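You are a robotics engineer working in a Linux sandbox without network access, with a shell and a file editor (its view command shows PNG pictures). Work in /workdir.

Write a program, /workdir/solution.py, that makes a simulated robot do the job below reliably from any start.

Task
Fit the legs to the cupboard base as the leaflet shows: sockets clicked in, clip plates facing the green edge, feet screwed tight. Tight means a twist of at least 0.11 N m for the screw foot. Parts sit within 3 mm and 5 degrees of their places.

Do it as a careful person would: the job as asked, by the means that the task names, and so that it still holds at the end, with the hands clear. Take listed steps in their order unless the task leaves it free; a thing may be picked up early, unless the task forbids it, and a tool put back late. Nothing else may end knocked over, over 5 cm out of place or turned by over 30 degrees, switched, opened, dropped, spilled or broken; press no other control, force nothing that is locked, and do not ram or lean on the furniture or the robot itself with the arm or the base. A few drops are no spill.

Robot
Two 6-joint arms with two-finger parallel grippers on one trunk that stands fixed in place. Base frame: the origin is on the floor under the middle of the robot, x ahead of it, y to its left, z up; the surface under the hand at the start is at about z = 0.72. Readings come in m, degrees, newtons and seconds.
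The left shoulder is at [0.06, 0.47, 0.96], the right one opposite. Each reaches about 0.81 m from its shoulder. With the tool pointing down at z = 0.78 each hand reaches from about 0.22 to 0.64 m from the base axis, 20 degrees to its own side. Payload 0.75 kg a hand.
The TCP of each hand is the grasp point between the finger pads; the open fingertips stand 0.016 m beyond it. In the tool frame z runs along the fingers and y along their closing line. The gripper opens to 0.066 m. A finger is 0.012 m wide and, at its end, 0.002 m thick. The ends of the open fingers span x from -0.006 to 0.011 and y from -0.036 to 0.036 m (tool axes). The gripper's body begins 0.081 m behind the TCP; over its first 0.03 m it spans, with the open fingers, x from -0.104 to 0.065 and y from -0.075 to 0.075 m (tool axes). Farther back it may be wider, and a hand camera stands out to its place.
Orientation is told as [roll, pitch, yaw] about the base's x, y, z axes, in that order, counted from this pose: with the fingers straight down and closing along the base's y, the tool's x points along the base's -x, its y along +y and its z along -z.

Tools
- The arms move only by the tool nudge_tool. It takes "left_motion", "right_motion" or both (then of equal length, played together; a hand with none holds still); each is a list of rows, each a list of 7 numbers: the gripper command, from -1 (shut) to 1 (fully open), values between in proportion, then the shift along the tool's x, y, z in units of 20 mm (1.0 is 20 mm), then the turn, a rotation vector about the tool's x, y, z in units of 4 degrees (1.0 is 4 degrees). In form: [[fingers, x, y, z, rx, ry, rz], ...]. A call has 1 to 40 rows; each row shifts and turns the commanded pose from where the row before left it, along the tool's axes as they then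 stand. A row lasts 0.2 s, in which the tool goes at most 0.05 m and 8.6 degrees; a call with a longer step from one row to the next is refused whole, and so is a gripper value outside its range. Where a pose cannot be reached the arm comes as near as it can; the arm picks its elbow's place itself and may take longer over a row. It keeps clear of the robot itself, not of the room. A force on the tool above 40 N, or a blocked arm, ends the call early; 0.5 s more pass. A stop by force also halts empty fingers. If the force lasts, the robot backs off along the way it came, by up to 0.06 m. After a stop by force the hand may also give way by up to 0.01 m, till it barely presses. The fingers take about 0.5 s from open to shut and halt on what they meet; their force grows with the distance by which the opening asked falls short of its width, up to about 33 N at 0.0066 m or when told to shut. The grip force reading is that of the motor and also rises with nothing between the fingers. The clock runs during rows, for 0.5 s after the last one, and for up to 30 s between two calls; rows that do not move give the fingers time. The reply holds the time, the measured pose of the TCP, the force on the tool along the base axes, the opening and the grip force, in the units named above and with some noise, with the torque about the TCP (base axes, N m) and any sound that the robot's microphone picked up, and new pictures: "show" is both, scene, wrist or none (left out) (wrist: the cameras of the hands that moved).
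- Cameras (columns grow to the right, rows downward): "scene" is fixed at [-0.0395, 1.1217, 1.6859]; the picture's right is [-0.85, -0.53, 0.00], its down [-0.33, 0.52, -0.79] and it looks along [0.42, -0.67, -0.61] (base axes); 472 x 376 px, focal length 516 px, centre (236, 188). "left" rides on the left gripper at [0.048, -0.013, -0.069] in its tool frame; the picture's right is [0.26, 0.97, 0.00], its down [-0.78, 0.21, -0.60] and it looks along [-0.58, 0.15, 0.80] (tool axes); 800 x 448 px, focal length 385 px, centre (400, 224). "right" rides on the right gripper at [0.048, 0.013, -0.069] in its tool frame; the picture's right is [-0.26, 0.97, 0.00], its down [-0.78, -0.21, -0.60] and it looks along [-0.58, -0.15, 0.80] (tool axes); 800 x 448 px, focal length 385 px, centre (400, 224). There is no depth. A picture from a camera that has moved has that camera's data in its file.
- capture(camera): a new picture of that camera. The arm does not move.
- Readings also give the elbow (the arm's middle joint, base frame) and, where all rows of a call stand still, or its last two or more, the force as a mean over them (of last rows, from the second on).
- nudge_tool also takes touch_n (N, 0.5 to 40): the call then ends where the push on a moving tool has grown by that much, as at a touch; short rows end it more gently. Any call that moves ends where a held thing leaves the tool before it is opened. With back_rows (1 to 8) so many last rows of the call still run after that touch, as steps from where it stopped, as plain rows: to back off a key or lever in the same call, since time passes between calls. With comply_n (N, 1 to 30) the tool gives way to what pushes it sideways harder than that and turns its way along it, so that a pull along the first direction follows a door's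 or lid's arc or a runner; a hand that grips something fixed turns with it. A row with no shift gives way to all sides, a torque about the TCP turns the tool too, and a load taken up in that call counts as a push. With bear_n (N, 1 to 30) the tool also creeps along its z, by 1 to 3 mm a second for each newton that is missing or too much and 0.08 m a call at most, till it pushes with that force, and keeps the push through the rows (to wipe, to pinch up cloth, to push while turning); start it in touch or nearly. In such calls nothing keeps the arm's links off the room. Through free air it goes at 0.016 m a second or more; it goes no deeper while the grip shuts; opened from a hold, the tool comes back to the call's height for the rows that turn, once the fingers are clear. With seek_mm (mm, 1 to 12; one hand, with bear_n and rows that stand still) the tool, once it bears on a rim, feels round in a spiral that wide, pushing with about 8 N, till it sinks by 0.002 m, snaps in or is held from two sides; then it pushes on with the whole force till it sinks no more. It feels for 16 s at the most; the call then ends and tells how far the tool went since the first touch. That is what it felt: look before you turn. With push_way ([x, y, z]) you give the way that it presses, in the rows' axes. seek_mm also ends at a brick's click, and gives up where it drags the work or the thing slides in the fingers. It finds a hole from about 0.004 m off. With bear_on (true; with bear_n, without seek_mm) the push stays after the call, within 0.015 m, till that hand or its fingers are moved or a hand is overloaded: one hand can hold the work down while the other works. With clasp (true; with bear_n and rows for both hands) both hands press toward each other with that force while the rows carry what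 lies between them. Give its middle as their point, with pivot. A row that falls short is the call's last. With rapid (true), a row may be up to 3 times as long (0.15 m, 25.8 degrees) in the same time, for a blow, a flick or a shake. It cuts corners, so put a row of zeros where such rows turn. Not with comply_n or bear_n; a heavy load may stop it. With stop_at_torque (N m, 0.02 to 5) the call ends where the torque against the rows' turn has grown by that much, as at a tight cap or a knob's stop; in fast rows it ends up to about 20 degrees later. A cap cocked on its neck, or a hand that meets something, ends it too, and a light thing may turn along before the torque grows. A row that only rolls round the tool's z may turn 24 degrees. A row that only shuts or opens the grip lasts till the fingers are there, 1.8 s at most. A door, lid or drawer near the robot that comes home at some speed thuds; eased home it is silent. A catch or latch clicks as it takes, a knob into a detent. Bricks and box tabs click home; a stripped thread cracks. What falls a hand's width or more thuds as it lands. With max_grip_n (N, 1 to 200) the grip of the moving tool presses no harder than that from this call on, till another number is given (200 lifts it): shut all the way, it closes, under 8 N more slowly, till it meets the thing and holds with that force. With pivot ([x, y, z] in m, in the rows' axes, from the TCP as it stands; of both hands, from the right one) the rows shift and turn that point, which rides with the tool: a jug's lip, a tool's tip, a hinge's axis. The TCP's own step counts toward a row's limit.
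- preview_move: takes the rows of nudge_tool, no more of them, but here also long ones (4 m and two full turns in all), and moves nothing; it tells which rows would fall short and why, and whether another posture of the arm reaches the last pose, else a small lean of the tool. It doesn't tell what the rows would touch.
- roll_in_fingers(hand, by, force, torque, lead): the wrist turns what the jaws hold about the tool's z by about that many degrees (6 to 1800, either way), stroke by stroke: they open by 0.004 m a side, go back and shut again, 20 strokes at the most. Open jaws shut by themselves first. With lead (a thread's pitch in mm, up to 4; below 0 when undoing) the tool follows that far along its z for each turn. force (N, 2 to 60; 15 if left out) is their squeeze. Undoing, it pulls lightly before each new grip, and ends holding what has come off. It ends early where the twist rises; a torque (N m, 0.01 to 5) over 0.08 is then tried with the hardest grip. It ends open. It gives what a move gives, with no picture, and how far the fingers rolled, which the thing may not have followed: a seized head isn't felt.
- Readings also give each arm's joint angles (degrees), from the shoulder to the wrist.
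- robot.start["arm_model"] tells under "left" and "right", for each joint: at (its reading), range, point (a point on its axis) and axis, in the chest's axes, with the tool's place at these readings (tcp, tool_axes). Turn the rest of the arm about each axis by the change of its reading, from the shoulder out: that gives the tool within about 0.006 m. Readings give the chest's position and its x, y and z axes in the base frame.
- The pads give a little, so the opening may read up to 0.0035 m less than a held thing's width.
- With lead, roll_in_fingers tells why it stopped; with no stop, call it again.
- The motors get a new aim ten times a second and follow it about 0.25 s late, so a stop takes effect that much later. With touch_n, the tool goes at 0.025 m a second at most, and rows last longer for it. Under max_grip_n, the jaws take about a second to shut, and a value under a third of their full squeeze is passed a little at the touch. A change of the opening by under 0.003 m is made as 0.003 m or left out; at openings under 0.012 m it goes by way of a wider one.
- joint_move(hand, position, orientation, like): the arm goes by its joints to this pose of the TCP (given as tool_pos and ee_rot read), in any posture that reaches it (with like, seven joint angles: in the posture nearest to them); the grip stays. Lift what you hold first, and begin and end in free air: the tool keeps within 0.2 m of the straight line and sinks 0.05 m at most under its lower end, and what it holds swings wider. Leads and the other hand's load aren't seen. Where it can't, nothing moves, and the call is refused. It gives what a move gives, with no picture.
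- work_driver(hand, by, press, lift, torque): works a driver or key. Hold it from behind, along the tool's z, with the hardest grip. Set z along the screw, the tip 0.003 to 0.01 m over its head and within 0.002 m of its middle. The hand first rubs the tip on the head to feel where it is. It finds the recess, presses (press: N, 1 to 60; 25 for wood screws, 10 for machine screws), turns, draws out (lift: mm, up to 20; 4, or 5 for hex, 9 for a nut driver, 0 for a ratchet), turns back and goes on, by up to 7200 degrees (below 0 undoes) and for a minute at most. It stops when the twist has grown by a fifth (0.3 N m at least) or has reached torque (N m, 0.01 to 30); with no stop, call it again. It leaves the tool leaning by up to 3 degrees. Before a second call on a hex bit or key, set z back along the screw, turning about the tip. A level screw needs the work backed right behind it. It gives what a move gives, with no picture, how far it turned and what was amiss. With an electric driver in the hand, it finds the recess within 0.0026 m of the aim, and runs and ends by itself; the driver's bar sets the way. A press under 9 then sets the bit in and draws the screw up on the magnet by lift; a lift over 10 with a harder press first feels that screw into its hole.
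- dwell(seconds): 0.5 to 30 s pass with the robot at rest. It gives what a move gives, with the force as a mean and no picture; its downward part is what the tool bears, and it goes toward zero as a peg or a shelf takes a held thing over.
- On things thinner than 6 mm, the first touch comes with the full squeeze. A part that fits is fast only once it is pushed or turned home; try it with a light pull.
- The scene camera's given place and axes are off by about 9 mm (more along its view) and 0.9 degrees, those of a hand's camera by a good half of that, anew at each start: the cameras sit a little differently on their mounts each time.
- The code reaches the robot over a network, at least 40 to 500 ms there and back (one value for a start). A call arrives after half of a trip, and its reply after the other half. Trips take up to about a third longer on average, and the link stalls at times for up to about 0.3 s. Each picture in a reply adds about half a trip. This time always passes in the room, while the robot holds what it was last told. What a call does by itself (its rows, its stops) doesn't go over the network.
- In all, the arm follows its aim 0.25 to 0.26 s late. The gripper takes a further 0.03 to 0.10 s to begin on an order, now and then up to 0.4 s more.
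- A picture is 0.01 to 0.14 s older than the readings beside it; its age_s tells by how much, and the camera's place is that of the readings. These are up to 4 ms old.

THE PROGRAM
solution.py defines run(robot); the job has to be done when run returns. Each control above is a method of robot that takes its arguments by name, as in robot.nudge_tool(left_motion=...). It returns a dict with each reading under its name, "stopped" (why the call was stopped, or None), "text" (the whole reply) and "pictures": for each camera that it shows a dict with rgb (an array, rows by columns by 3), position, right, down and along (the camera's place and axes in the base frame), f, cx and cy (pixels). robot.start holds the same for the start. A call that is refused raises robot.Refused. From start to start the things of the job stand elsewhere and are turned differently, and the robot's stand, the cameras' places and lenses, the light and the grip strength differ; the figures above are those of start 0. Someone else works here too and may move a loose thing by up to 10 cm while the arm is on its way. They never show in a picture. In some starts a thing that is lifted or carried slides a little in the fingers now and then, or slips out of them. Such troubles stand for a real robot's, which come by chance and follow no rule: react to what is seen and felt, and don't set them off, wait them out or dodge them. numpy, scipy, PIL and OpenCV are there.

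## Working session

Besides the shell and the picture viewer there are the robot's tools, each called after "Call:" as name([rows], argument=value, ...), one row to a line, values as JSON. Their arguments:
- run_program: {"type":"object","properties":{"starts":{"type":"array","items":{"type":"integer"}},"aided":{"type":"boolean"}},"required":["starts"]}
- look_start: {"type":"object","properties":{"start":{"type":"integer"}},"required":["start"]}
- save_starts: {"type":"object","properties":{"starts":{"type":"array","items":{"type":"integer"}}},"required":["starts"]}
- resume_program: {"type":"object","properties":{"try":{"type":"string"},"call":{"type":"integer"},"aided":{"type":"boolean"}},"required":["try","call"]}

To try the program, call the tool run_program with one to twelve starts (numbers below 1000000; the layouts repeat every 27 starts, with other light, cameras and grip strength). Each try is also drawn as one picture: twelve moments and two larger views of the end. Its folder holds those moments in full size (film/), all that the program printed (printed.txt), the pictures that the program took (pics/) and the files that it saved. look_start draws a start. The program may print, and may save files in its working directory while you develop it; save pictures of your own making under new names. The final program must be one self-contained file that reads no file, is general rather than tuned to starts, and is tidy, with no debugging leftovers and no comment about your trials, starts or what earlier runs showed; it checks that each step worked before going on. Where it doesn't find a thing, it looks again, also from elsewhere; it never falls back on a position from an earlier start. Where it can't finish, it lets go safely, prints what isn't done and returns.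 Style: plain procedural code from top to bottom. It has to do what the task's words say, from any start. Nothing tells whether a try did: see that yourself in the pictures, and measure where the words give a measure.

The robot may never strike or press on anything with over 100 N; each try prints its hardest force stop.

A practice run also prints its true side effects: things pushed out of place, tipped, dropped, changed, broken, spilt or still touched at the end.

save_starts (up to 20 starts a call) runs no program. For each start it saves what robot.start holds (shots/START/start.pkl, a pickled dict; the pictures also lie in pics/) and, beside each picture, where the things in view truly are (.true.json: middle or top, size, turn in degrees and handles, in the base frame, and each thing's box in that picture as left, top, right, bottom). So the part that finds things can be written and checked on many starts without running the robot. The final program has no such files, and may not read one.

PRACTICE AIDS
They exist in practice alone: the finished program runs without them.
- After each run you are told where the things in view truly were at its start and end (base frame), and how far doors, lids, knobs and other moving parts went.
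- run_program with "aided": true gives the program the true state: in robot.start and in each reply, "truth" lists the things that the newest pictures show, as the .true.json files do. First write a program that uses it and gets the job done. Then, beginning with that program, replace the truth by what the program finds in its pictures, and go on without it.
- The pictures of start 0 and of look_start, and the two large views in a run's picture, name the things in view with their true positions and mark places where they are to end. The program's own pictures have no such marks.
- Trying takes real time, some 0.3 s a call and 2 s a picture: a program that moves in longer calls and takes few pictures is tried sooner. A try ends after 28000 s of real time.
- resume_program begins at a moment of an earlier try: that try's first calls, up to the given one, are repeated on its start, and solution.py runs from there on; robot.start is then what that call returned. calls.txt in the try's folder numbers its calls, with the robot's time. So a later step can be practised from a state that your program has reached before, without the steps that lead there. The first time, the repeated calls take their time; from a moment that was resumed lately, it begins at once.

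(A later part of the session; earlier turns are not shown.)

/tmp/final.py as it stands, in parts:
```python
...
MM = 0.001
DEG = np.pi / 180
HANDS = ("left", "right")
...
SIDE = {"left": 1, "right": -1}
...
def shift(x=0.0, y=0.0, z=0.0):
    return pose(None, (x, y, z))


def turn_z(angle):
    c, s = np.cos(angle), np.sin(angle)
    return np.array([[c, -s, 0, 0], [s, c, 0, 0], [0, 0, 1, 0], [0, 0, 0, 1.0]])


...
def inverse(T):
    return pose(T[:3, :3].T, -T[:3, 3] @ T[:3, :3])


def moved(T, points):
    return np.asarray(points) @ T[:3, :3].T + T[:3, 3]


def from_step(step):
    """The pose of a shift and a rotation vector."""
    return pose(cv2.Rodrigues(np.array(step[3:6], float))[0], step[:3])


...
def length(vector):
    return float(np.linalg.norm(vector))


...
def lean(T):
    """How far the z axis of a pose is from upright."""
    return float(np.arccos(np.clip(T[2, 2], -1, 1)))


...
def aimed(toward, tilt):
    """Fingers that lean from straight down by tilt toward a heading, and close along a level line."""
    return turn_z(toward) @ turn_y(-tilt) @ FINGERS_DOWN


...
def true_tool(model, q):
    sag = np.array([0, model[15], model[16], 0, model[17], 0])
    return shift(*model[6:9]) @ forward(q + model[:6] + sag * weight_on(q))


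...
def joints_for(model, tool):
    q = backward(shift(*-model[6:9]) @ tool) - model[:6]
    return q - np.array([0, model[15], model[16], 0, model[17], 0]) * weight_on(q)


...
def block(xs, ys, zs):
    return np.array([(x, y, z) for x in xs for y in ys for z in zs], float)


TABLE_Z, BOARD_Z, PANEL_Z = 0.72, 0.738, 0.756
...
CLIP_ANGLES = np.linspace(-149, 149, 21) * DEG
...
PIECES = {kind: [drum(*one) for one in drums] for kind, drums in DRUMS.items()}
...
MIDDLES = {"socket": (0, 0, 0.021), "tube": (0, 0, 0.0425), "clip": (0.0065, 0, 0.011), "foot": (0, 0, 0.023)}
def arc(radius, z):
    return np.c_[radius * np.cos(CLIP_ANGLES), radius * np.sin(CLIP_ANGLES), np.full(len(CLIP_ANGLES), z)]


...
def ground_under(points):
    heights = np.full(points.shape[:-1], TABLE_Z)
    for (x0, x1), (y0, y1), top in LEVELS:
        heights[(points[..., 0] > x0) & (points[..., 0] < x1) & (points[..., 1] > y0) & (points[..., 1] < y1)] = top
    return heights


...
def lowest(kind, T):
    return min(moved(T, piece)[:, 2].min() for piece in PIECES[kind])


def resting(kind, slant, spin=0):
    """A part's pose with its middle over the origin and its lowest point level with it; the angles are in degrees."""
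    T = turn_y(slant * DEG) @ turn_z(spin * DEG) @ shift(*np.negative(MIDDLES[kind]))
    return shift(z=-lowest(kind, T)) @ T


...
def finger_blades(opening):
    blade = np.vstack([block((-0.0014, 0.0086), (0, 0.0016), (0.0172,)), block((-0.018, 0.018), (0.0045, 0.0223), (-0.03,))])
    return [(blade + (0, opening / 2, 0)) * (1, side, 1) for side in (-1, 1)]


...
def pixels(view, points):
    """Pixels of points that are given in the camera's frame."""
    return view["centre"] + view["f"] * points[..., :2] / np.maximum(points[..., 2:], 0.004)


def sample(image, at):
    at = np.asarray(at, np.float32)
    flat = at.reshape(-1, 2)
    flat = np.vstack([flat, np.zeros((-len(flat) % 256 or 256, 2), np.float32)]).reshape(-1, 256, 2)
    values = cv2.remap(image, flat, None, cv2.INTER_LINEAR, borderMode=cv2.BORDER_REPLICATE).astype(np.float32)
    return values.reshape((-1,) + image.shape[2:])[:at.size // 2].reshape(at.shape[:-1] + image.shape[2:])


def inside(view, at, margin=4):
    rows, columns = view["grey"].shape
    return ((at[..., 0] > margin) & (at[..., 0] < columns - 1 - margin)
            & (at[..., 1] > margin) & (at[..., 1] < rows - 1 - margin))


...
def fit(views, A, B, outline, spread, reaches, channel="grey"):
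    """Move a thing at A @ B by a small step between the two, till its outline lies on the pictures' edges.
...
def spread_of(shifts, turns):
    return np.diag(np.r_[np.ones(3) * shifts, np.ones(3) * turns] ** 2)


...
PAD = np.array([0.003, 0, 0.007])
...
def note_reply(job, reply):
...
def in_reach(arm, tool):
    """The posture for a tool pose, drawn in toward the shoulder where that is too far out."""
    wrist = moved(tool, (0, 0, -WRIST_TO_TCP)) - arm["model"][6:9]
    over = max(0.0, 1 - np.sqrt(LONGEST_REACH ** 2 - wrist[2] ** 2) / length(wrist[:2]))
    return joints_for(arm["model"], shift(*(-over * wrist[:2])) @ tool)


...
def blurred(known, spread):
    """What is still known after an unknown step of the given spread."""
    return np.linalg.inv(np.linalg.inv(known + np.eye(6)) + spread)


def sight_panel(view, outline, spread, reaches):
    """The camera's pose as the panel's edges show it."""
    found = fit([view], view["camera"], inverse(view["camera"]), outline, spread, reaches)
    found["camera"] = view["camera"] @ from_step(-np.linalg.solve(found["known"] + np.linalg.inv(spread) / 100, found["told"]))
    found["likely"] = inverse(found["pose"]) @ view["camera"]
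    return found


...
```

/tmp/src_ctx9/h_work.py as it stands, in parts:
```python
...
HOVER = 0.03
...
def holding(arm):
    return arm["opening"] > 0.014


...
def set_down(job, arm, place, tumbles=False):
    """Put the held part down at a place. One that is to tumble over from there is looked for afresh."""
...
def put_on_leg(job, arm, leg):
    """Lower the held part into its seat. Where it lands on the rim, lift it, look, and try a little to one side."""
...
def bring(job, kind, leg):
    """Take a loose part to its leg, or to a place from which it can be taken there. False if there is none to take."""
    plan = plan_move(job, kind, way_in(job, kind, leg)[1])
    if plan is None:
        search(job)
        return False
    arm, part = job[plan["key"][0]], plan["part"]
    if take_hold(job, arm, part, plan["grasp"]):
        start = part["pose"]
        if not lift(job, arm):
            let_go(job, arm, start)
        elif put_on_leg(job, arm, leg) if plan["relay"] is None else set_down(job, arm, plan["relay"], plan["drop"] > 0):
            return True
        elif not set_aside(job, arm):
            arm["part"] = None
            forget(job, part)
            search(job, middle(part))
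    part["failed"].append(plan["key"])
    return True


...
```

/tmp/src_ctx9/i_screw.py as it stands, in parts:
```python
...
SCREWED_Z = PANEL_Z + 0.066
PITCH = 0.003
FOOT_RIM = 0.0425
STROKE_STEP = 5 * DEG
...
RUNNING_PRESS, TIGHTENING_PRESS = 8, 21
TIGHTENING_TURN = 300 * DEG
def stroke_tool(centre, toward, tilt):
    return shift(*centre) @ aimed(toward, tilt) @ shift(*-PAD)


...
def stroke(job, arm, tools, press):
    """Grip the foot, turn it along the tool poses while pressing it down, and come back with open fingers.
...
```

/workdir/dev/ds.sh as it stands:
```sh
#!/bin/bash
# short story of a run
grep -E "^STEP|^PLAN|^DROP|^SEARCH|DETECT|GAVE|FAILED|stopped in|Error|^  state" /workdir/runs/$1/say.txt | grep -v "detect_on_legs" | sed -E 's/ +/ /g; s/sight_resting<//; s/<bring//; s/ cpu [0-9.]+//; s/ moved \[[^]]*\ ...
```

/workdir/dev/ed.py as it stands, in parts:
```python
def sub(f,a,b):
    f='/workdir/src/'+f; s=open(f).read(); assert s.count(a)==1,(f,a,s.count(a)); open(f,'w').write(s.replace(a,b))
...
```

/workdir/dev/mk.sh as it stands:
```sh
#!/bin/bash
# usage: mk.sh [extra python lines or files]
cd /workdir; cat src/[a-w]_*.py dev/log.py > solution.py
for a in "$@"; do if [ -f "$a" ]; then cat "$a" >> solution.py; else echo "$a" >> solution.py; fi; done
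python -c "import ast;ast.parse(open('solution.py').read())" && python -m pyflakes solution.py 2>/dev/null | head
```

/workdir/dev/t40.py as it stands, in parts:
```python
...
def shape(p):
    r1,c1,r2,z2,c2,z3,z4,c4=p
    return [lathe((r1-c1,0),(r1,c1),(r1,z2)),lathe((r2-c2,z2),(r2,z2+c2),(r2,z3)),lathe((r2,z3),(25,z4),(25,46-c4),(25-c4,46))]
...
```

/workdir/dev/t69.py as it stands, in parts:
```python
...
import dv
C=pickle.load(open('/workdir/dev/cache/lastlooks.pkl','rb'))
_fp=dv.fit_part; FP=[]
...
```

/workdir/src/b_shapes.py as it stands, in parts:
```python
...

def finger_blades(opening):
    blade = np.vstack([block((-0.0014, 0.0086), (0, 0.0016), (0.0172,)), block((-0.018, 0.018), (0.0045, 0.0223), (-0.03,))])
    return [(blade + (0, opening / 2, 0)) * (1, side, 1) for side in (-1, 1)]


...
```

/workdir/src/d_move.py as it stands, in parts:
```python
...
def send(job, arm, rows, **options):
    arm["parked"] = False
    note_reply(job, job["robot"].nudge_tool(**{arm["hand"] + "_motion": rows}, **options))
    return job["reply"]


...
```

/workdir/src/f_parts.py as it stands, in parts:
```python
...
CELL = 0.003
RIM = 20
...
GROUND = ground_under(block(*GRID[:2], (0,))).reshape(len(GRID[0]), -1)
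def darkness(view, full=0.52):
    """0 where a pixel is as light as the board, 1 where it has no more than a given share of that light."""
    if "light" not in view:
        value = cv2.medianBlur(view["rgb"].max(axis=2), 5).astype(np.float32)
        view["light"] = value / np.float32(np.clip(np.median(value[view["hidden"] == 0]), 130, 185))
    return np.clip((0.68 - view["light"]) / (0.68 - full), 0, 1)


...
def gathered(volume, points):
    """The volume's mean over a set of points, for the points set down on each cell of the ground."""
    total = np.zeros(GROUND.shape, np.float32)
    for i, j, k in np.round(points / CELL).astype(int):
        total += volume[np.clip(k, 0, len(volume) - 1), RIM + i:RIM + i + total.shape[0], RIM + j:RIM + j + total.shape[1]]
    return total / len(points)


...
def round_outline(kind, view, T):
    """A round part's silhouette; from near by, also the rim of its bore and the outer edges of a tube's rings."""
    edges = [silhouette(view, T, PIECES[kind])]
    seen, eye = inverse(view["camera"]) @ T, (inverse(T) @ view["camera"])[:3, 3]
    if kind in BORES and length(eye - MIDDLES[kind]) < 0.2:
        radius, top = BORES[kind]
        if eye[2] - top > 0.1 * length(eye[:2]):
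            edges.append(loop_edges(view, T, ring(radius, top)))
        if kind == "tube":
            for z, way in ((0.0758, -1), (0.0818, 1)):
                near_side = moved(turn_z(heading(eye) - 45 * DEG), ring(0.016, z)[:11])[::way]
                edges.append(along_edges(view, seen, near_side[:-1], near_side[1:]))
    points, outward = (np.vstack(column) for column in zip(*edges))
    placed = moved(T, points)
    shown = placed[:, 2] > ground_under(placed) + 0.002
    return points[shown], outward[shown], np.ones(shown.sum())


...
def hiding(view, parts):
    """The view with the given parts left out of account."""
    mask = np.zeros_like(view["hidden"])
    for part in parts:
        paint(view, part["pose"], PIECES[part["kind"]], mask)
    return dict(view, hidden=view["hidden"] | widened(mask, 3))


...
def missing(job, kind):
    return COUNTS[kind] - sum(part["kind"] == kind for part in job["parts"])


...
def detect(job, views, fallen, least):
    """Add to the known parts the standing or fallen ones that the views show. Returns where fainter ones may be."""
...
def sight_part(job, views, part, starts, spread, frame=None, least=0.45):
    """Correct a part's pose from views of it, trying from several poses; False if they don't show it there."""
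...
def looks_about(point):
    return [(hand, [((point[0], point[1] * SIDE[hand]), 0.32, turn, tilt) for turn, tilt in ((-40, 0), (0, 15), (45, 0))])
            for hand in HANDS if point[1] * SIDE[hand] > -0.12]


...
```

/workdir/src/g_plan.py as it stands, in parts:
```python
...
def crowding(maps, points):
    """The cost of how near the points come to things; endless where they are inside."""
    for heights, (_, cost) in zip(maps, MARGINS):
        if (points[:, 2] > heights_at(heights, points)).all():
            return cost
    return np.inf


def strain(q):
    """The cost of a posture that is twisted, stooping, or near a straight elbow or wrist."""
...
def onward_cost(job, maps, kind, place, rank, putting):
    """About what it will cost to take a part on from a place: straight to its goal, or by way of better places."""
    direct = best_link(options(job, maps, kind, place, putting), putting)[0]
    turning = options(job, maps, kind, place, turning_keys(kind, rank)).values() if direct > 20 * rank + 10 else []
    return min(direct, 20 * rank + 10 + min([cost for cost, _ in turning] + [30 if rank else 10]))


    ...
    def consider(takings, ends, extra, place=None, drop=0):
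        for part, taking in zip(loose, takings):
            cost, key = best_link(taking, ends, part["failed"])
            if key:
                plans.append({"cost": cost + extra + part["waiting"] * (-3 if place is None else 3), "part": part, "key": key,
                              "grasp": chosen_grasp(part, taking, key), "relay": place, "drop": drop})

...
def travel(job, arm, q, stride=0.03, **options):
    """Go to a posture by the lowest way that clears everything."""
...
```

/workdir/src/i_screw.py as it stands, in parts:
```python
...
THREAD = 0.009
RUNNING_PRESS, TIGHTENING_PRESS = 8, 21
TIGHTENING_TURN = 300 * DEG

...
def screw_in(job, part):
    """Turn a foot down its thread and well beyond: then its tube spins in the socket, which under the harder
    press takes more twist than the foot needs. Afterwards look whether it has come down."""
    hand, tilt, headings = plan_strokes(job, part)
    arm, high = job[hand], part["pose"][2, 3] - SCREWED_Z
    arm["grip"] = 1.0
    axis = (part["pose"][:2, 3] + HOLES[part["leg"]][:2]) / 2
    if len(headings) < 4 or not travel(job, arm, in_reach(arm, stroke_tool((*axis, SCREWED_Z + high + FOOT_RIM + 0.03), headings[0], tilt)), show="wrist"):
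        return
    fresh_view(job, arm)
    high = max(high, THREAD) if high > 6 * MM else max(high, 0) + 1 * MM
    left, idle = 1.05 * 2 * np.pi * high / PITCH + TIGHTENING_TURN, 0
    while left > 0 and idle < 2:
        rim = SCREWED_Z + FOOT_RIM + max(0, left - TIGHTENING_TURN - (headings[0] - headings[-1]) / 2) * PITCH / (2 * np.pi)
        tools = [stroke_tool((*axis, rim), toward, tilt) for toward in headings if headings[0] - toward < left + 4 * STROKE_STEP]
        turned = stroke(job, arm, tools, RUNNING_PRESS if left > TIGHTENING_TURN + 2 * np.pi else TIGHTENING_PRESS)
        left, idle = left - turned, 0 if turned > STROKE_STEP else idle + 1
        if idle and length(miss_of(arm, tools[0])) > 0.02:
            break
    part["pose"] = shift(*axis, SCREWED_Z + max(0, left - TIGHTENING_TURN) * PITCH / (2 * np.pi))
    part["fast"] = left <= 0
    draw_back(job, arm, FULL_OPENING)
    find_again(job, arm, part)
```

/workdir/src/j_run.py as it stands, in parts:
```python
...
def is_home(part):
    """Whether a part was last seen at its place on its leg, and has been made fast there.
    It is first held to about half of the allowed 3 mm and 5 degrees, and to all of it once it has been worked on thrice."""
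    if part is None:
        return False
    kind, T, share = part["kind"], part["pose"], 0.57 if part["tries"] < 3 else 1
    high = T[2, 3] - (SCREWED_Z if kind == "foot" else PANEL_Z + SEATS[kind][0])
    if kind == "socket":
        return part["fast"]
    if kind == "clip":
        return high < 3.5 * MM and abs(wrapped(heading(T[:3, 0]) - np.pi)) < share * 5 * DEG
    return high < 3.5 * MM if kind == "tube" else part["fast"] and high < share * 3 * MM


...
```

```bash
cd /workdir; cat dev/ed.py; grep -hE "see .*look_again.* foot leg [0-3] ok" runs/022_*/say.txt runs/019_*/say.txt runs/020_*/say.txt | sed -E 's/.*lean ([0-9.]+).*/\1/' | sort -n | tr '\n' ' '; echo; for f in src/*.py; do awk -v f=$(basename $f | cut -c1) 'length($0)>120 {print f ":" NR ":" $0}' $f; done
```

```text
def sub(f,a,b):
    f='/workdir/src/'+f; s=open(f).read(); assert s.count(a)==1,(f,a,s.count(a)); open(f,'w').write(s.replace(a,b))
def cut(f,a,b,new):
    f='/workdir/src/'+f; s=open(f).read(); i=s.index(a); j=s.index(b,i); open(f,'w').write(s[:i]+new+s[j:])
A,B,C,D,E,F,G,H,I,J='a_math.py b_shapes.py c_see.py d_move.py e_calib.py f_parts.py g_plan.py h_work.py i_screw.py j_run.py'.split()
0.1 0.1 0.1 0.1 0.1 0.1 0.1 0.2 0.2 0.2 0.2 0.2 0.2 0.2 0.2 0.2 0.2 0.2 0.2 0.2 0.2 0.3 0.3 0.3 0.3 0.3 0.3 0.4 0.4 0.4 0.4 0.4 0.4 0.4 0.4 0.4 0.5 0.5 0.5 0.5 0.5 0.5 0.5 0.6 0.6 0.6 0.6 0.6 0.6 0.7 0.7 0.8 0.8 0.8 0.9 1.2 1.3 1.6 1.9 1.9 2.0 
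b:18:PANEL_FACE = np.array([(-0.132, -0.132, PANEL_Z), (0.14, -0.132, PANEL_Z), (0.14, 0.132, PANEL_Z), (-0.132, 0.132, PANEL_Z)])
b:24:          ((-0.14, 0.14), (-0.132, 0.132), PANEL_Z), ((0, 0.137), (0.178, 0.317), 0.75), ((0, 0.137), (-0.317, -0.178), 0.764)]
b:29:# For each kind: how high over its hole it comes to rest when put in, how far it slides to get there, and what carries it.
b:30:SEATS = {"socket": (-0.01, 0.01, None), "tube": (0.004, 0.028, "socket"), "clip": (0.032, 0.057, "tube"), "foot": (0.075, 0.014, "tube")}
b:38:# Those of a clip, by its slant and its spin in degrees: upright, upside down, on its plate, a side or its tips, and leaning on an edge.
b:67:    return np.array(edges + [(arc(radius, 0)[tip], arc(radius, 0.018)[tip]) for radius in (0.0165, 0.0205) for tip in (0, -1)])
b:94:    return np.maximum(np.minimum(TABLE_Z + 2.2 * (x - np.where(y > -0.08, 0.17, 0.3)), 0.98), 0.79 * ((x > 0.04) & (y < -0.385)))
b:110:    return lowest(kind, T) < ground.min() - 0.006 and not (kind != "clip" and ground.max() > 0.749 and lean(T) < 20 * DEG)
b:125:    blade = np.vstack([block((-0.0014, 0.0086), (0, 0.0016), (0.0172,)), block((-0.018, 0.018), (0.0045, 0.0223), (-0.03,))])
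b:130:    blade = np.vstack([block((-0.0014, 0.0086), (0, 0.0016), (0.0172,)), block((-0.03, 0.025), (0.007, 0.037), (-0.063,))])
c:76:        hull = cv2.convexHull(pixels(view, moved(seen, piece)).astype(np.float32), clockwise=True, returnPoints=False)[:, 0]
c:155:    top, bottom = (pixels(view, moved(inverse(view["camera"]) @ T, points - (0, 0, down))) for down in (0, PANEL_Z - BOARD_Z))
d:67:    need = max(np.linalg.norm(steps[:, :3], axis=1).max() / stride, np.linalg.norm(steps[:, 3:], axis=1).max() / (7 * DEG))
d:103:        note_reply(job, robot.joint_move(hand=arm["hand"], position=T[:3, 3].tolist(), like=job["reply"][arm["hand"] + "_joint angles"],
d:104:                                         orientation=Rotation.from_matrix(T[:3, :3]).as_euler("xyz", degrees=True).tolist()))
e:42:    found["camera"] = view["camera"] @ from_step(-np.linalg.solve(found["known"] + np.linalg.inv(spread) / 100, found["told"]))
e:48:    arm["sightings"].append({"q": q, "camera": found["camera"], "known": blurred(found["known"], spread_of(0.3 * MM, 0.04 * DEG))})
e:67:    found = fit([dict(view, camera=camera)], camera, inverse(camera), finger_outline, spread_of(6 * MM, 0.5 * DEG), (3, 2, 2))
e:119:    for less, more in sorted(product((0, 0.3, 0.6, 1), np.arange(0, 50, 5) * DEG), key=lambda pair: 0.3 * pair[0] + pair[1]):
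e:157:            total, squares, share = (cv2.filter2D(layer.astype(np.float32), -1, area / area.sum(), borderType=cv2.BORDER_CONSTANT)
f:34:            H = lens @ inverse(view["camera"])[:3] @ np.array([[0, CELL, xs[0]], [CELL, 0, ys[0]], [0, 0, z], [0, 0, 1]])
f:45:    return np.pad(np.take_along_axis(volume, np.minimum(levels, len(volume) - 1), axis=0), ((0, 0), (RIM, RIM), (RIM, RIM)))
f:52:        total += volume[np.clip(k, 0, len(volume) - 1), RIM + i:RIM + i + total.shape[0], RIM + j:RIM + j + total.shape[1]]
f:57:    """The best poses, well apart, among turned poses that come with the ground they rest on and their scores at each place."""
f:84:            scored.append((T, GROUND, 2 * gathered(dark, moved(T, body)) - 1 - gathered(dark, around[around[:, 2] > 0.006])))
f:90:    """For a clip in each of some rests and headings, how well the edges that show from above stand out at each place."""
f:98:                yield turn_z(yaw) @ T, ground, gathered(edges, moved(turn_z(yaw) @ T, points[hidden < 0.3])) - 0.7 * around
f:127:    """The edges of a clip that can be seen, once where several coincide. It is grey, so either side of them may be the lighter."""
f:130:    flanks = [[moved(turn_z(side), block((0.0205,), (0,), (0, 0.018)))] for side in sides if 23 * DEG < abs(side) < CLIP_ANGLES[-1]]
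f:154:    """Let what a view shows of the panel improve the arm's model: for good, and a little more for this posture alone."""
f:157:    legs = [part["leg"] for part in job["parts"] if part["kind"] == "socket" and part["fast"] and part["leg"] is not None]
f:158:    shown = hiding(view, [dict(part, kind="socket over flange") if part["kind"] == "socket" and part["leg"] in legs else part
f:164:        doubt, passing = arm["doubt"] + shoves @ shoves.T * slide ** 2, np.diag(np.r_[np.full(6, play ** 2), np.zeros(12)])
f:166:        found = sight_panel(shown, partial(panel_outline, legs=legs), 4 * spread + spread_of(1 * MM, 0.2 * DEG), reaches)
f:189:    """Fit a part's outline to the views. Its "worth" is high where the outline lies on edges and nothing gainsays it."""
f:200:            light += (matt & inside(view, at) & (sample(view["hidden"], at) == 0) & (sample(darkness(view), at) < 0.3)).sum()
f:240:    return [shift(*moved(axis, (0, 0, PANEL_Z + z - axis[2, 3]))[:2], PANEL_Z + z) @ turn_z(np.pi) for z in (height + slide, height)]
f:265:    """A poor fit may have caught the wrong edges: start it again a little way off or turned over, as long as that helps."""
f:291:    doubtful = [index for index, (found, kind, _) in enumerate(tried) if fallen and missing(job, kind) and 0.22 < found["worth"] < 0.8]
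f:345:SURVEY_LOOKS = [((-0.14, 0.27), 0.33, -35, 0), ((0.05, 0.25), 0.3, -25, 5), ((-0.14, 0.25), 0.33, 45, 0), ((0.04, 0.24), 0.3, 40, 5),
f:347:WIDER_LOOKS = [((0.05, 0.4), 0.3, 0, 10), ((-0.1, 0.4), 0.3, -40, 0), ((-0.24, 0.36), 0.3, 20, -15), ((-0.25, 0.22), 0.3, -30, -15),
f:348:               ((-0.25, 0.1), 0.3, 10, -15), ((-0.25, -0.02), 0.3, -20, -5), ((-0.05, 0.18), 0.28, 0, 0), ((0.08, 0.05), 0.3, 10, 25)]
f:358:    return [(hand, [((point[0], point[1] * SIDE[hand]), 0.32, turn, tilt) for turn, tilt in ((-40, 0), (0, 15), (45, 0))])
f:363:    """Look for the parts that are missing: round a place, then over the whole bench, and from near by at what may be one."""
f:365:    rounds = [looks_about(point) for point in visited] + [[(hand, looks) for hand in HANDS] for looks in (SURVEY_LOOKS, WIDER_LOOKS)]
f:375:        hints = [hint for hint in detect(job, views, True, 0.58) if all(length(hint - point) > 0.06 for point in visited)]
g:6:GRIPS = {"socket": (0.034, 0.04, 0.06), "tube": (0.062, 0.032, 0.052), "clip": (0.014, 0.041, 0.064), "foot": (0.04, 0.05, 0.066)}
g:12:              + [((0.028, 0, 0.014), side, roll, width, 0, 180) for side in (0, 180) for roll, width in ((0, 0.0434), (90, 0.026))]
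g:14:              "foot": [((0, 0, 0.012), 0, 0, 0.0232, 100, 180), ((0, 0, 0.041), 0, 0, 0.05, 0, 140), ((0, 0, 0.023), 0, 90, 0.046, 0, 0)]}
g:15:# How a part may be set down on the way: a rank from the best to the worst, its slant and spin, and the height from which it tumbles.
g:23:RELAY_SPOTS = [(-0.03, 0), (-0.09, 0), (0.02, 0), (-0.04, 0.05), (-0.04, -0.05), (-0.215, 0), (-0.215, 0.08), (-0.215, -0.08),
g:24:               (-0.215, 0.16), (-0.215, -0.16), (-0.215, 0.3), (-0.215, -0.3), (-0.08, 0.21), (-0.08, -0.21), (-0.11, 0.29), (-0.11, -0.29)]
g:55:    pieces = [moved(part["pose"], piece) for part in job["parts"] if part is not without for piece in PIECES[part["kind"]]]
g:80:    near_limits = np.maximum(0, [(shoulder - 62) / 3, (shoulder - 65) / 1.4, (40 - elbow) / 14, (33 - elbow) / 3, (35 - wrist) / 12])
g:87:    costs = [strain(joints_for(arm["model"], tool)) + (tool[2, 1] / 0.3) ** 2 + (max(0, tool[2, 2] + 0.5) / 0.06) ** 2 for tool in tools]
g:106:    return {"tool": centre @ aimed(0, tilt * DEG) @ shift(*-PAD) @ shift(z=-short), "width": width, "opening": opening, "cost": cost}
g:111:    """The ways to grip a part, with the tool's pose in its frame. A grip by the very fingertips reaches a little farther."""
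g:120:        choices = [(toward + side, tilt, higher, 0, (side / 20) ** 2 + (tilt / 15) ** 2 + higher * 400) for toward in (0, 180)
g:123:        choices = [(0, tilt, 0, 0, (tilt / 40) ** 2) for tilt in range(-140, 141, 5) if kind != "socket" or abs(tilt) <= 100]
g:124:        choices += [(0, tilt, higher, short, (tilt / 40) ** 2 + cost) for tilt in np.arange(45, 61, 2.5) if kind != "foot"
g:161:    return min(((taking[key][0] + putting[key][0] + 2 * len(failed) + 3 * failed.count(key), key) for key in taking if key in putting),
g:171:                places.append(shift(x, y, ground_under(np.array([x, y, 0])) + drop) @ turn_z(yaw * DEG) @ resting(kind, slant, spin))
g:194:    """Which loose part to take and how. Where no single grasp brings one to the goal, "relay" is where to set it down first."""
g:207:                plans.append({"cost": cost + extra + part["waiting"] * (-3 if place is None else 3), "part": part, "key": key,
g:220:                    consider(takings, there, 4 + (20 + 20 * rank if drop else onward_cost(job, maps, kind, place, rank, putting)), place, drop)
g:237:        passed = np.vstack([moved(true_tool(arm["model"], up + share * (down - up)), points) for share in np.linspace(0, 1, 25)])
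h:8:PRESSES = {"socket": (10, 14, 18, 21, 24, 24, 27, 27, 30, 30, 33, 33, 36), "tube": (3, 6, 9, 12, 15), "clip": (3, 6, 9, 12, 15), "foot": (3, 5)}
h:23:    carries = part["leg"] is not None and any(SEATS[other["kind"]][2] == part["kind"] for other in job["parts"] if other["leg"] == part["leg"])
h:83:    if sight_part(job, [view], arm["part"], starts, spread_of((4 * MM, 0.8 * MM, 4 * MM), (2 * DEG, 7 * DEG, 2 * DEG)), pads):
h:93:    """Raise the held part in short steps, so that it doesn't jam in a holder. Where it sticks, ease off and pull harder."""
h:117:        if tool is None or not travel(job, arm, in_reach(arm, shift(z=rise + HOVER) @ tool), show="wrist") or not holding(arm):
h:150:        places.append(shift(*(moved(spot, MIDDLES[kind]) - moved(T, MIDDLES[kind]))[:2], lowest(kind, spot) - lowest(kind, T)) @ T)
h:212:        elif put_on_leg(job, arm, leg) if plan["relay"] is None else set_down(job, arm, plan["relay"], plan["drop"] > 0):
i:29:                if max(strain(joints_for(arm["model"], tool)) for tool in tools) > 7 or crowding(maps, moved(tools[0], points)) > 2:
i:64:    if len(headings) < 4 or not travel(job, arm, in_reach(arm, stroke_tool((*axis, SCREWED_Z + high + FOOT_RIM + 0.03), headings[0], tilt)), show="wrist"):
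i:70:        rim = SCREWED_Z + FOOT_RIM + max(0, left - TIGHTENING_TURN - (headings[0] - headings[-1]) / 2) * PITCH / (2 * np.pi)
i:71:        tools = [stroke_tool((*axis, rim), toward, tilt) for toward in headings if headings[0] - toward < left + 4 * STROKE_STEP]
j:22:    It is first held to about half of the allowed 3 mm and 5 degrees, and to all of it once it has been worked on thrice."""
```

```bash
cd /workdir; rm -rf /tmp/src_ctx10; cp -r src /tmp/src_ctx10; cat > /tmp/tidy.py <<'EOF'
import glob,re
NEW=r'''
@b:18
PANEL_FACE = np.c_[[(-0.132, -0.132), (0.14, -0.132), (0.14, 0.132), (-0.132, 0.132)], np.full(4, PANEL_Z)]
@b:24
          ((-0.14, 0.14), (-0.132, 0.132), PANEL_Z),
          ((0, 0.137), (0.178, 0.317), 0.75), ((0, 0.137), (-0.317, -0.178), 0.764)]
@b:29
# For each kind: how high over its hole it rests when put in, how far it slides to get there, and what carries it.
@b:30
SEATS = {"socket": (-0.01, 0.01, None), "tube": (0.004, 0.028, "socket"),
         "clip": (0.032, 0.057, "tube"), "foot": (0.075, 0.014, "tube")}
@b:38
# Those of a clip, by its slant and spin in degrees: upright, upside down, on its plate, a side or its tips, or leaning.
@b:67
    edges += [(arc(radius, 0)[tip], arc(radius, 0.018)[tip]) for radius in (0.0165, 0.0205) for tip in (0, -1)]
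    return np.array(edges)
@b:94
    far_end = np.minimum(TABLE_Z + 2.2 * (x - np.where(y > -0.08, 0.17, 0.3)), 0.98)
    return np.maximum(far_end, 0.79 * ((x > 0.04) & (y < -0.385)))
@b:110
    in_hole = kind != "clip" and ground.max() > 0.749 and lean(T) < 20 * DEG
    return lowest(kind, T) < ground.min() - 0.006 and not in_hole
@b:125
    blade = np.vstack([FINGER_TIP, block((-0.018, 0.018), (0.0045, 0.0223), (-0.03,))])
@b:130
    blade = np.vstack([FINGER_TIP, block((-0.03, 0.025), (0.007, 0.037), (-0.063,))])
@c:76
        corners = pixels(view, moved(seen, piece)).astype(np.float32)
        hull = cv2.convexHull(corners, clockwise=True, returnPoints=False)[:, 0]
@c:155
    seen = inverse(view["camera"]) @ T
    top, bottom = (pixels(view, moved(seen, points - (0, 0, down))) for down in (0, PANEL_Z - BOARD_Z))
@d:67
    shifts, turns = np.linalg.norm(steps[:, :3], axis=1), np.linalg.norm(steps[:, 3:], axis=1)
    need = max(shifts.max() / stride, turns.max() / (7 * DEG))
@d:103
        note_reply(job, robot.joint_move(hand=arm["hand"], position=T[:3, 3].tolist(), orientation=angles,
@d:104
                                         like=job["reply"][arm["hand"] + "_joint angles"]))
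@e:42
    step = np.linalg.solve(found["known"] + np.linalg.inv(spread) / 100, found["told"])
    found["camera"] = view["camera"] @ from_step(-step)
@e:48
    known = blurred(found["known"], spread_of(0.3 * MM, 0.04 * DEG))
    arm["sightings"].append({"q": q, "camera": found["camera"], "known": known})
@e:67
    found = fit([dict(view, camera=camera)], camera, inverse(camera), finger_outline,
                spread_of(6 * MM, 0.5 * DEG), (3, 2, 2))
@e:119
    concessions = product((0, 0.3, 0.6, 1), np.arange(0, 50, 5) * DEG)
    for less, more in sorted(concessions, key=lambda pair: 0.3 * pair[0] + pair[1]):
@e:157
            kernel = area / area.sum()
            total, squares, share = (cv2.filter2D(layer.astype(np.float32), -1, kernel, borderType=cv2.BORDER_CONSTANT)
@f:34
            plane = np.array([[0, CELL, xs[0]], [CELL, 0, ys[0]], [0, 0, z], [0, 0, 1]])
            H = lens @ inverse(view["camera"])[:3] @ plane
@f:45
    raised = np.take_along_axis(volume, np.minimum(levels, len(volume) - 1), axis=0)
    return np.pad(raised, ((0, 0), (RIM, RIM), (RIM, RIM)))
@f:52
        level = volume[np.clip(k, 0, len(volume) - 1)]
        total += level[RIM + i:RIM + i + total.shape[0], RIM + j:RIM + j + total.shape[1]]
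@f:57
    """The best poses, well apart, among turned poses that come with their ground and their score at each place."""
@f:84
            scores = 2 * gathered(dark, moved(T, body)) - 1 - gathered(dark, around[around[:, 2] > 0.006])
            scored.append((T, GROUND, scores))
@f:90
    """For a clip in each of some rests and headings, how well the edges seen from above stand out at each place."""
@f:98
                turned = turn_z(yaw) @ T
                yield turned, ground, gathered(edges, moved(turned, points[hidden < 0.3])) - 0.7 * around
@f:127
    """The visible edges of a clip, once where several coincide. It is grey, so either side may be the lighter."""
@f:130
    flanks = [[moved(turn_z(side), block((0.0205,), (0,), (0, 0.018)))]
              for side in sides if 23 * DEG < abs(side) < CLIP_ANGLES[-1]]
@f:154
    """Let what a view shows of the panel improve the arm's model: for good, and a little more for this posture."""
@f:157
    flanged = [part for part in job["parts"] if part["kind"] == "socket" and part["fast"] and part["leg"] is not None]
    outline = partial(panel_outline, legs=[part["leg"] for part in flanged])
@f:158
    shown = hiding(view, [dict(part, kind="socket over flange") if any(part is one for one in flanged) else part
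@f:164
        doubt = arm["doubt"] + shoves @ shoves.T * slide ** 2
        passing = np.diag(np.r_[np.full(6, play ** 2), np.zeros(12)])
@f:166
        found = sight_panel(shown, outline, 4 * spread + spread_of(1 * MM, 0.2 * DEG), reaches)
@f:189
    """Fit a part's outline to the views. Its "worth" is high where it lies on edges and nothing gainsays it."""
@f:200
            shown = inside(view, at) & (sample(view["hidden"], at) == 0)
            light += (matt & shown & (sample(darkness(view), at) < 0.3)).sum()
@f:240
    return [shift(*moved(axis, (0, 0, PANEL_Z + z - axis[2, 3]))[:2], PANEL_Z + z) @ turn_z(np.pi)
            for z in (height + slide, height)]
@f:265
    """A poor fit may have caught the wrong edges: start it again a little way off or turned over, while that helps."""
@f:291
    doubtful = [index for index, (found, kind, _) in enumerate(tried)
                if fallen and missing(job, kind) and 0.22 < found["worth"] < 0.8]
@f:345
SURVEY_LOOKS = [((-0.14, 0.27), 0.33, -35, 0), ((0.05, 0.25), 0.3, -25, 5),
                ((-0.14, 0.25), 0.33, 45, 0), ((0.04, 0.24), 0.3, 40, 5),
@f:347
WIDER_LOOKS = [((0.05, 0.4), 0.3, 0, 10), ((-0.1, 0.4), 0.3, -40, 0), ((-0.24, 0.36), 0.3, 20, -15),
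@f:348
               ((-0.25, 0.22), 0.3, -30, -15), ((-0.25, 0.1), 0.3, 10, -15), ((-0.25, -0.02), 0.3, -20, -5),
               ((-0.05, 0.18), 0.28, 0, 0), ((0.08, 0.05), 0.3, 10, 25)]
@f:358
    ways = ((-40, 0), (0, 15), (45, 0))
    return [(hand, [((point[0], point[1] * SIDE[hand]), 0.32, turn, tilt) for turn, tilt in ways])
@f:363
    """Look for the missing parts: round a place, then over the whole bench, and from near by at what may be one."""
@f:365
    rounds = [looks_about(point) for point in visited]
    rounds += [[(hand, looks) for hand in HANDS] for looks in (SURVEY_LOOKS, WIDER_LOOKS)]
@f:375
        hints = [hint for hint in detect(job, views, True, 0.58)
                 if all(length(hint - point) > 0.06 for point in visited)]
@g:6
GRIPS = {"socket": (0.034, 0.04, 0.06), "tube": (0.062, 0.032, 0.052),
         "clip": (0.014, 0.041, 0.064), "foot": (0.04, 0.05, 0.066)}
@g:12
              + [((0.028, 0, 0.014), side, roll, width, 0, 180)
                 for side in (0, 180) for roll, width in ((0, 0.0434), (90, 0.026))]
@g:14
              "foot": [((0, 0, 0.012), 0, 0, 0.0232, 100, 180), ((0, 0, 0.041), 0, 0, 0.05, 0, 140),
                       ((0, 0, 0.023), 0, 90, 0.046, 0, 0)]}
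@g:15
# How a part may be set down on the way: its rank, best first, its slant and spin, and the height it tumbles from.
@g:23
RELAY_SPOTS = [(-0.03, 0), (-0.09, 0), (0.02, 0), (-0.04, 0.05), (-0.04, -0.05),
@g:24
               (-0.215, 0), (-0.215, 0.08), (-0.215, -0.08), (-0.215, 0.16), (-0.215, -0.16),
               (-0.215, 0.3), (-0.215, -0.3), (-0.08, 0.21), (-0.08, -0.21), (-0.11, 0.29), (-0.11, -0.29)]
@g:55
    pieces = [moved(part["pose"], piece)
              for part in job["parts"] if part is not without for piece in PIECES[part["kind"]]]
@g:80
    near_limits = np.maximum(0, [(shoulder - 62) / 3, (shoulder - 65) / 1.4, (40 - elbow) / 14, (33 - elbow) / 3,
                                 (35 - wrist) / 12])
@g:87
    costs = [strain(joints_for(arm["model"], tool)) + (tool[2, 1] / 0.3) ** 2 + (max(0, tool[2, 2] + 0.5) / 0.06) ** 2
             for tool in tools]
@g:106
    tool = centre @ aimed(0, tilt * DEG) @ shift(*-PAD) @ shift(z=-short)
    return {"tool": tool, "width": width, "opening": opening, "cost": cost}
@g:111
    """The ways to grip a part, with the tool's pose in its frame. A grip by the very fingertips reaches farther."""
@g:120
        choices = [(toward + side, tilt, higher, 0, (side / 20) ** 2 + (tilt / 15) ** 2 + higher * 400)
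                   for toward in (0, 180)
@g:123
        choices = [(0, tilt, 0, 0, (tilt / 40) ** 2)
                   for tilt in range(-140, 141, 5) if kind != "socket" or abs(tilt) <= 100]
@g:124
        choices += [(0, tilt, higher, short, (tilt / 40) ** 2 + cost)
                    for tilt in np.arange(45, 61, 2.5) if kind != "foot"
@g:161
    links = [(taking[key][0] + putting[key][0] + 2 * len(failed) + 3 * failed.count(key), key)
             for key in taking if key in putting]
@g:162
    return min(links, default=(np.inf, None))
@g:171
                spot = shift(x, y, ground_under(np.array([x, y, 0])) + drop)
                places.append(spot @ turn_z(yaw * DEG) @ resting(kind, slant, spin))
@g:194
    """Which loose part to take and how. Where no single grasp brings one to the goal, "relay" is where to put it."""
@g:207
                cost = cost + extra + part["waiting"] * (-3 if place is None else 3)
                plans.append({"cost": cost, "part": part, "key": key,
@g:220
                    onward = 20 + 20 * rank if drop else onward_cost(job, maps, kind, place, rank, putting)
                    consider(takings, there, 4 + onward, place, drop)
@g:237
        passed = np.vstack([moved(true_tool(arm["model"], up + share * (down - up)), points)
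                            for share in np.linspace(0, 1, 25)])
@h:8
PRESSES = {"socket": (10, 14, 18, 21, 24, 24, 27, 27, 30, 30, 33, 33, 36),
           "tube": (3, 6, 9, 12, 15), "clip": (3, 6, 9, 12, 15), "foot": (3, 5)}
@h:23
    carries = part["leg"] is not None and any(SEATS[other["kind"]][2] == part["kind"]
                                              for other in job["parts"] if other["leg"] == part["leg"])
@h:83
    spread = spread_of((4 * MM, 0.8 * MM, 4 * MM), (2 * DEG, 7 * DEG, 2 * DEG))
    if sight_part(job, [view], arm["part"], starts, spread, pads):
@h:93
    """Raise the held part in short steps, lest it jam in a holder. Where it sticks, ease off and pull harder."""
@h:117
        if tool is None:
            return None
        if not travel(job, arm, in_reach(arm, shift(z=rise + HOVER) @ tool), show="wrist") or not holding(arm):
@h:150
        across = moved(spot, MIDDLES[kind]) - moved(T, MIDDLES[kind])
        places.append(shift(*across[:2], lowest(kind, spot) - lowest(kind, T)) @ T)
@h:212
        elif put_on_leg(job, arm, leg) if relay is None else set_down(job, arm, relay, plan["drop"] > 0):
@i:29
                worst = max(strain(joints_for(arm["model"], tool)) for tool in tools)
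                if worst > 7 or crowding(maps, moved(tools[0], points)) > 2:
@i:64
    if len(headings) < 4:
        return
    above = stroke_tool((*axis, SCREWED_Z + high + FOOT_RIM + 0.03), headings[0], tilt)
    if not travel(job, arm, in_reach(arm, above), show="wrist"):
@i:70
        to_go = max(0, left - TIGHTENING_TURN - (headings[0] - headings[-1]) / 2) * PITCH / (2 * np.pi)
@i:71
        tools = [stroke_tool((*axis, SCREWED_Z + FOOT_RIM + to_go), toward, tilt)
                 for toward in headings if headings[0] - toward < left + 4 * STROKE_STEP]
@j:22
    It is held to about half of the allowed 3 mm and 5 degrees till it has been worked on thrice."""
'''
ch={}
for m in re.finditer(r'^@(\w):(\d+)\n(.*?)(?=^@|\Z)',NEW,re.S|re.M): ch.setdefault(m[1],{})[int(m[2])]=m[3]
for k,d in ch.items():
    f=glob.glob(f'/workdir/src/{k}_*.py')[0]; L=open(f).read().splitlines(True)
    for n,t in d.items(): L[n-1]=t
    open(f,'w').write(''.join(L))
import sys; sys.path.insert(0,'/workdir/dev')
from ed import *
sub(B,'def finger_blades(opening):','FINGER_TIP = block((-0.0014, 0.0086), (0, 0.0016), (0.0172,))\n\n\ndef finger_blades(opening):')
sub(D,'''job["robot"]
    try:''','''job["robot"]
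    angles = Rotation.from_matrix(T[:3, :3]).as_euler("xyz", degrees=True).tolist()
    try:''')
sub(H,'arm, part = job[plan["key"][0]], plan["part"]','arm, part, relay = job[plan["key"][0]], plan["part"], plan["relay"]')
sub(I,'RUNNING_PRESS, TIGHTENING_PRESS = 8, 21\n','''RUNNING_PRESS = 8
# The press for tightening, by the hand's tilt: a tilted hand also loads the leg sideways, so it presses less.
TIGHTENING_PRESS = ((0, 45 * DEG), (28, 21))
''')
sub(I,'''        turned = stroke(job, arm, tools, RUNNING_PRESS if left > TIGHTENING_TURN + 2 * np.pi else TIGHTENING_PRESS)
''','''        press = RUNNING_PRESS if left > TIGHTENING_TURN + 2 * np.pi else np.interp(tilt, *TIGHTENING_PRESS)
        turned = stroke(job, arm, tools, press)
''')
sub(J,'''    return high < 3.5 * MM if kind == "tube" else part["fast"] and high < share * 3 * MM''','''    if kind == "tube":
        return high < 3.5 * MM
    return part["fast"] and high < share * 3 * MM and lean(T) < share * 5 * DEG''')
EOF
python /tmp/tidy.py; awk 'length($0)>120 {print FILENAME ":" FNR ":" $0}' src/*.py; diff -r /tmp/src_ctx10 src | grep -c '^[<>]'; sed -n '/^def best_link/,/^def relay_poses/p;/^def grasps/,/^def spun/p' src/g_plan.py; sed -n '/^def sight(/,/^def views_of/p' src/f_parts.py; sed -n '/^def screw_in/,$p' src/i_screw.py; sed -n '/^def hover_over/,/^def set_down/p' src/h_work.py; cat dev/t28.py | head -30
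```

```text
231
def grasps(kind, makeshift):
    """The ways to grip a part, with the tool's pose in its frame. A grip by the very fingertips reaches farther."""
    height, width, opening = GRIPS[kind]
    if makeshift:
        return grasps(kind, False) + [
            new_grasp(shift(*point) @ turn_z(side * DEG) @ from_step([0, 0, 0, roll * DEG, 0, 0]), tilt, short, across,
                      min(across + 0.012, FULL_OPENING), 6 + short * 600)
            for point, side, roll, across, least, most in MAKESHIFTS[kind] for short in (0, 0.005)
            for tilt in range(-180, 180, 10) if least <= abs(tilt) <= most]
    if kind == "clip":
        choices = [(toward + side, tilt, higher, 0, (side / 20) ** 2 + (tilt / 15) ** 2 + higher * 400)
                   for toward in (0, 180)
                   for side in (-16, 0, 16) for tilt in range(-30, 31, 10) for higher in (0, 0.004)]
    else:
        choices = [(0, tilt, 0, 0, (tilt / 40) ** 2)
                   for tilt in range(-140, 141, 5) if kind != "socket" or abs(tilt) <= 100]
        choices += [(0, tilt, higher, short, (tilt / 40) ** 2 + cost)
                    for tilt in np.arange(45, 61, 2.5) if kind != "foot"
                    for higher, short, cost in ((0.002, 0.005, 3), (0.004, 0.007, 10))]
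    return [new_grasp(shift(z=height + higher) @ turn_z(toward * DEG), tilt, short, width, opening, cost)
            for toward, tilt, higher, short, cost in choices]


def spun(kind, T, grasp):
def best_link(taking, putting, failed=()):
    """The cheapest hand and grasp that serves at both ends; those that have failed are shunned."""
    links = [(taking[key][0] + putting[key][0] + 2 * len(failed) + 3 * failed.count(key), key)
             for key in taking if key in putting]
    return min(links, default=(np.inf, None))


def relay_poses(job, kind, slant=0, spin=0, drop=0):
def sight(job, arm, view):
    """Let what a view shows of the panel improve the arm's model: for good, and a little more for this posture."""
    arm["model"] = arm["lasting"]
    renew(arm, view)
    flanged = [part for part in job["parts"] if part["kind"] == "socket" and part["fast"] and part["leg"] is not None]
    outline = partial(panel_outline, legs=[part["leg"] for part in flanged])
    shown = hiding(view, [dict(part, kind="socket over flange") if any(part is one for one in flanged) else part
                          for part in job["parts"]])
    slopes = camera_slopes(arm, view["q"])
    shoves = np.zeros((18, 3))
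    shoves[[6, 7, 0, 6, 7], [0, 1, 2, 2, 2]] = 1, 1, 4, -4 * arm["model"][7], 4 * arm["model"][6]
    for play, slide, reaches, least, share in SURPRISES:
        doubt = arm["doubt"] + shoves @ shoves.T * slide ** 2
        passing = np.diag(np.r_[np.full(6, play ** 2), np.zeros(12)])
        spread = slopes @ (doubt + passing) @ slopes.T + spread_of(0.2 * MM, 0.03 * DEG)
        found = sight_panel(shown, outline, 4 * spread + spread_of(1 * MM, 0.2 * DEG), reaches)
        miss, weight = to_step(inverse(view["camera"]) @ found["camera"]), blurred(found["known"], spread)
        if found["on_edge"] > least and found["share"] > share and miss @ weight @ miss < 20:
            arm["lasting"] = arm["lasting"] + doubt @ slopes.T @ weight @ miss
            arm["model"] = arm["lasting"] + passing @ slopes.T @ weight @ miss
            arm["doubt"] = doubt - doubt @ slopes.T @ weight @ slopes @ doubt
            break
    renew(arm, view)
    return view


def views_of(views, point, most=8):
def screw_in(job, part):
    """Turn a foot down its thread and well beyond: then its tube spins in the socket, which under the harder
    press takes more twist than the foot needs. Afterwards look whether it has come down."""
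    hand, tilt, headings = plan_strokes(job, part)
    arm, high = job[hand], part["pose"][2, 3] - SCREWED_Z
    arm["grip"] = 1.0
    axis = (part["pose"][:2, 3] + HOLES[part["leg"]][:2]) / 2
    if len(headings) < 4:
        return
    above = stroke_tool((*axis, SCREWED_Z + high + FOOT_RIM + 0.03), headings[0], tilt)
    if not travel(job, arm, in_reach(arm, above), show="wrist"):
        return
    fresh_view(job, arm)
    high = max(high, THREAD) if high > 6 * MM else max(high, 0) + 1 * MM
    left, idle = 1.05 * 2 * np.pi * high / PITCH + TIGHTENING_TURN, 0
    while left > 0 and idle < 2:
        to_go = max(0, left - TIGHTENING_TURN - (headings[0] - headings[-1]) / 2) * PITCH / (2 * np.pi)
        tools = [stroke_tool((*axis, SCREWED_Z + FOOT_RIM + to_go), toward, tilt)
                 for toward in headings if headings[0] - toward < left + 4 * STROKE_STEP]
        press = RUNNING_PRESS if left > TIGHTENING_TURN + 2 * np.pi else np.interp(tilt, *TIGHTENING_PRESS)
        turned = stroke(job, arm, tools, press)
        left, idle = left - turned, 0 if turned > STROKE_STEP else idle + 1
        if idle and length(miss_of(arm, tools[0])) > 0.02:
            break
    part["pose"] = shift(*axis, SCREWED_Z + max(0, left - TIGHTENING_TURN) * PITCH / (2 * np.pi))
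    part["fast"] = left <= 0
    draw_back(job, arm, FULL_OPENING)
    find_again(job, arm, part)
def hover_over(job, arm, goal, rise):
    """Carry the held part to above a goal and look at it there. Returns the goal, spun as the hand will have it."""
    for _ in range(3):
        tool = best_tool(job, arm, goal)[1]
        if tool is None:
            return None
        if not travel(job, arm, in_reach(arm, shift(z=rise + HOVER) @ tool), show="wrist") or not holding(arm):
            return None
        spun_goal = tool @ arm["held"]
        sight_held(job, arm)
        if within_limits(joints_for(arm["model"], spun_goal @ inverse(arm["held"]))):
            return spun_goal
    return None


def set_down(job, arm, place, tumbles=False):
import dv
from dv import *
def err(S,kind,T):
    c=moved(T,MIDDLES[kind] if kind!='clip' else (0.0065,0,.013)); t=min([t for t in S['things'] if t[0]==kind],key=lambda t:length(t[1]-c))
    return (c-t[1])*1e3,t
_fp=dv.fit_part; W={}
def fp(*a,**k):
    f=_fp(*a,**k); W[id(f['pose'])]=f; return f
dv.fit_part=fp
for s in [int(a) for a in sys.argv[1:]] or ALL:
    S=recal(s); job={'parts':[]}; acc=[]; t0=time.time(); detect(job,S['views'],False,.72); print(len(detect(job,S['views'],True,.58)),end=' ')
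    for p in job['parts']:
        T=p['pose']; kind=p['kind']; e,t=err(S,kind,T); w=W.get(id(T),{'worth':-1})['worth']
        acc.append(f"{kind[0]}{w:.2f}/{length(e):.0f}"+(f"/l{lean(T)/DEG:.0f}v{t[3]}" if abs(lean(T)/DEG-t[3])>3 or t[3] else '')+(f"/y{wrapped(heading(T[:3,0])-(t[2]-90)*DEG)/DEG:.0f}" if kind=='clip' else ''))
    print(s,len(acc),'%.1fs'%(time.time()-t0),*sorted(acc))
```

```bash
cd /workdir; python - <<'E'
import sys; sys.path.insert(0,'dev')
from ed import *
sub(G,'''                   for toward in (0, 180)
                   for side in (-16, 0, 16) for tilt in range(-30, 31, 10) for higher in (0, 0.004)]''','''                   for toward, side, tilt, higher in product((0, 180), (-16, 0, 16), range(-30, 31, 10), (0, 0.004))]''')
E
cd dev; timeout 500 python t28.py 0 1 18 2>&1 | cut -c1-220; cd ..; N=$(dev/ds.sh 022_start52 | grep "STEP foot 2" | sed 's/.*@//'); echo $N; dev/mk.sh "go_on('022_start52',$N,.01)"
```

```text
0 0 14 14.0s c0.75/1/y0 c0.79/1/y-0 f0.94/1 f0.95/1 f0.96/1 f0.97/1 s0.86/0 s0.91/1 s0.95/1 s0.95/1 t0.73/0 t0.81/0 t0.88/0 t0.95/1
0 1 14 17.3s c0.80/0/y-0 c0.80/1/y0 f0.95/0 f0.96/0 f0.96/1 f0.97/0 s0.88/0 s0.90/0 s0.92/1 s0.94/0 t-1.00/1/l90v90 t0.88/1 t0.88/1 t0.90/0
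0 18 14 14.9s c0.60/2/l30v30/y0 c0.62/1/y1 f0.85/1 f0.86/1 f0.94/0 f0.95/1 s0.89/0 s0.91/0 s0.91/0 s0.94/1 t0.74/1 t0.78/0 t0.80/0 t0.87/0
602
```

Call:
resume_program(try="022_start52", call=602, aided=true)

```text
start 52: the program ran to its end; ended at 1885 s after 200 calls; force stops 0; side effects: none; picture: runs/026_start52/film.png
truly, at the start (base frame, m): leg tube middle [0.345, -0.065, 0.762], turned 20.0 degrees; leg tube middle [0.472, 0.359, 0.78], turned -91.0 degrees; leg tube middle [0.305, -0.01, 0.736], turned -88.0 degrees; leg tube middle [0.417, 0.3, 0.78], turned -90.0 degrees; plinth clip middle [0.466, -0.164, 0.751], turned 169.0 degrees; plinth clip middle [0.347, -0.17, 0.733], turned -116.0 degrees; leg socket middle [0.65, 0.215, 0.761], turned -90.0 degrees; leg socket middle [0.65, 0.3, 0.761], turned -90.0 degrees; leg socket middle [0.565, 0.215, 0.761], turned -90.0 degrees; leg socket middle [0.565, 0.3, 0.761], turned -90.0 degrees; screw foot middle [0.65, -0.195, 0.763], turned -90.0 degrees; screw foot middle [0.65, -0.28, 0.763], turned -90.0 degrees; screw foot middle [0.565, -0.195, 0.763], turned -90.0 degrees; screw foot middle [0.565, -0.28, 0.763], turned -90.0 degrees; cupboard base panel middle [0.54, 0.01, 0.747], turned -90.0 degrees; leg kit board middle [0.54, 0.01, 0.742], turned -90.0 degrees
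truly, at the end (base frame, m): leg tube middle [0.635, -0.077, 0.803], turned 34.0 degrees; leg tube middle [0.635, 0.099, 0.803], turned -41.0 degrees; leg tube middle [0.442, 0.099, 0.803], turned 126.0 degrees; leg tube middle [0.443, -0.077, 0.803], turned -61.0 degrees; plinth clip middle [0.437, -0.077, 0.801], turned -90.0 degrees; plinth clip middle [0.435, 0.099, 0.801], turned -91.0 degrees; leg socket middle [0.635, 0.099, 0.767], turned -126.0 degrees; leg socket middle [0.443, -0.077, 0.767], turned -126.0 degrees; leg socket middle [0.635, -0.077, 0.767], turned -129.0 degrees; leg socket middle [0.443, 0.099, 0.767], turned -129.0 degrees; screw foot middle [0.635, -0.077, 0.845], turned 46.0 degrees; screw foot middle [0.442, 0.099, 0.845], turned -70.0 degrees; screw foot middle [0.635, 0.099, 0.845], turned 140.0 degrees; screw foot middle [0.443, -0.077, 0.845], turned -65.0 degrees
```

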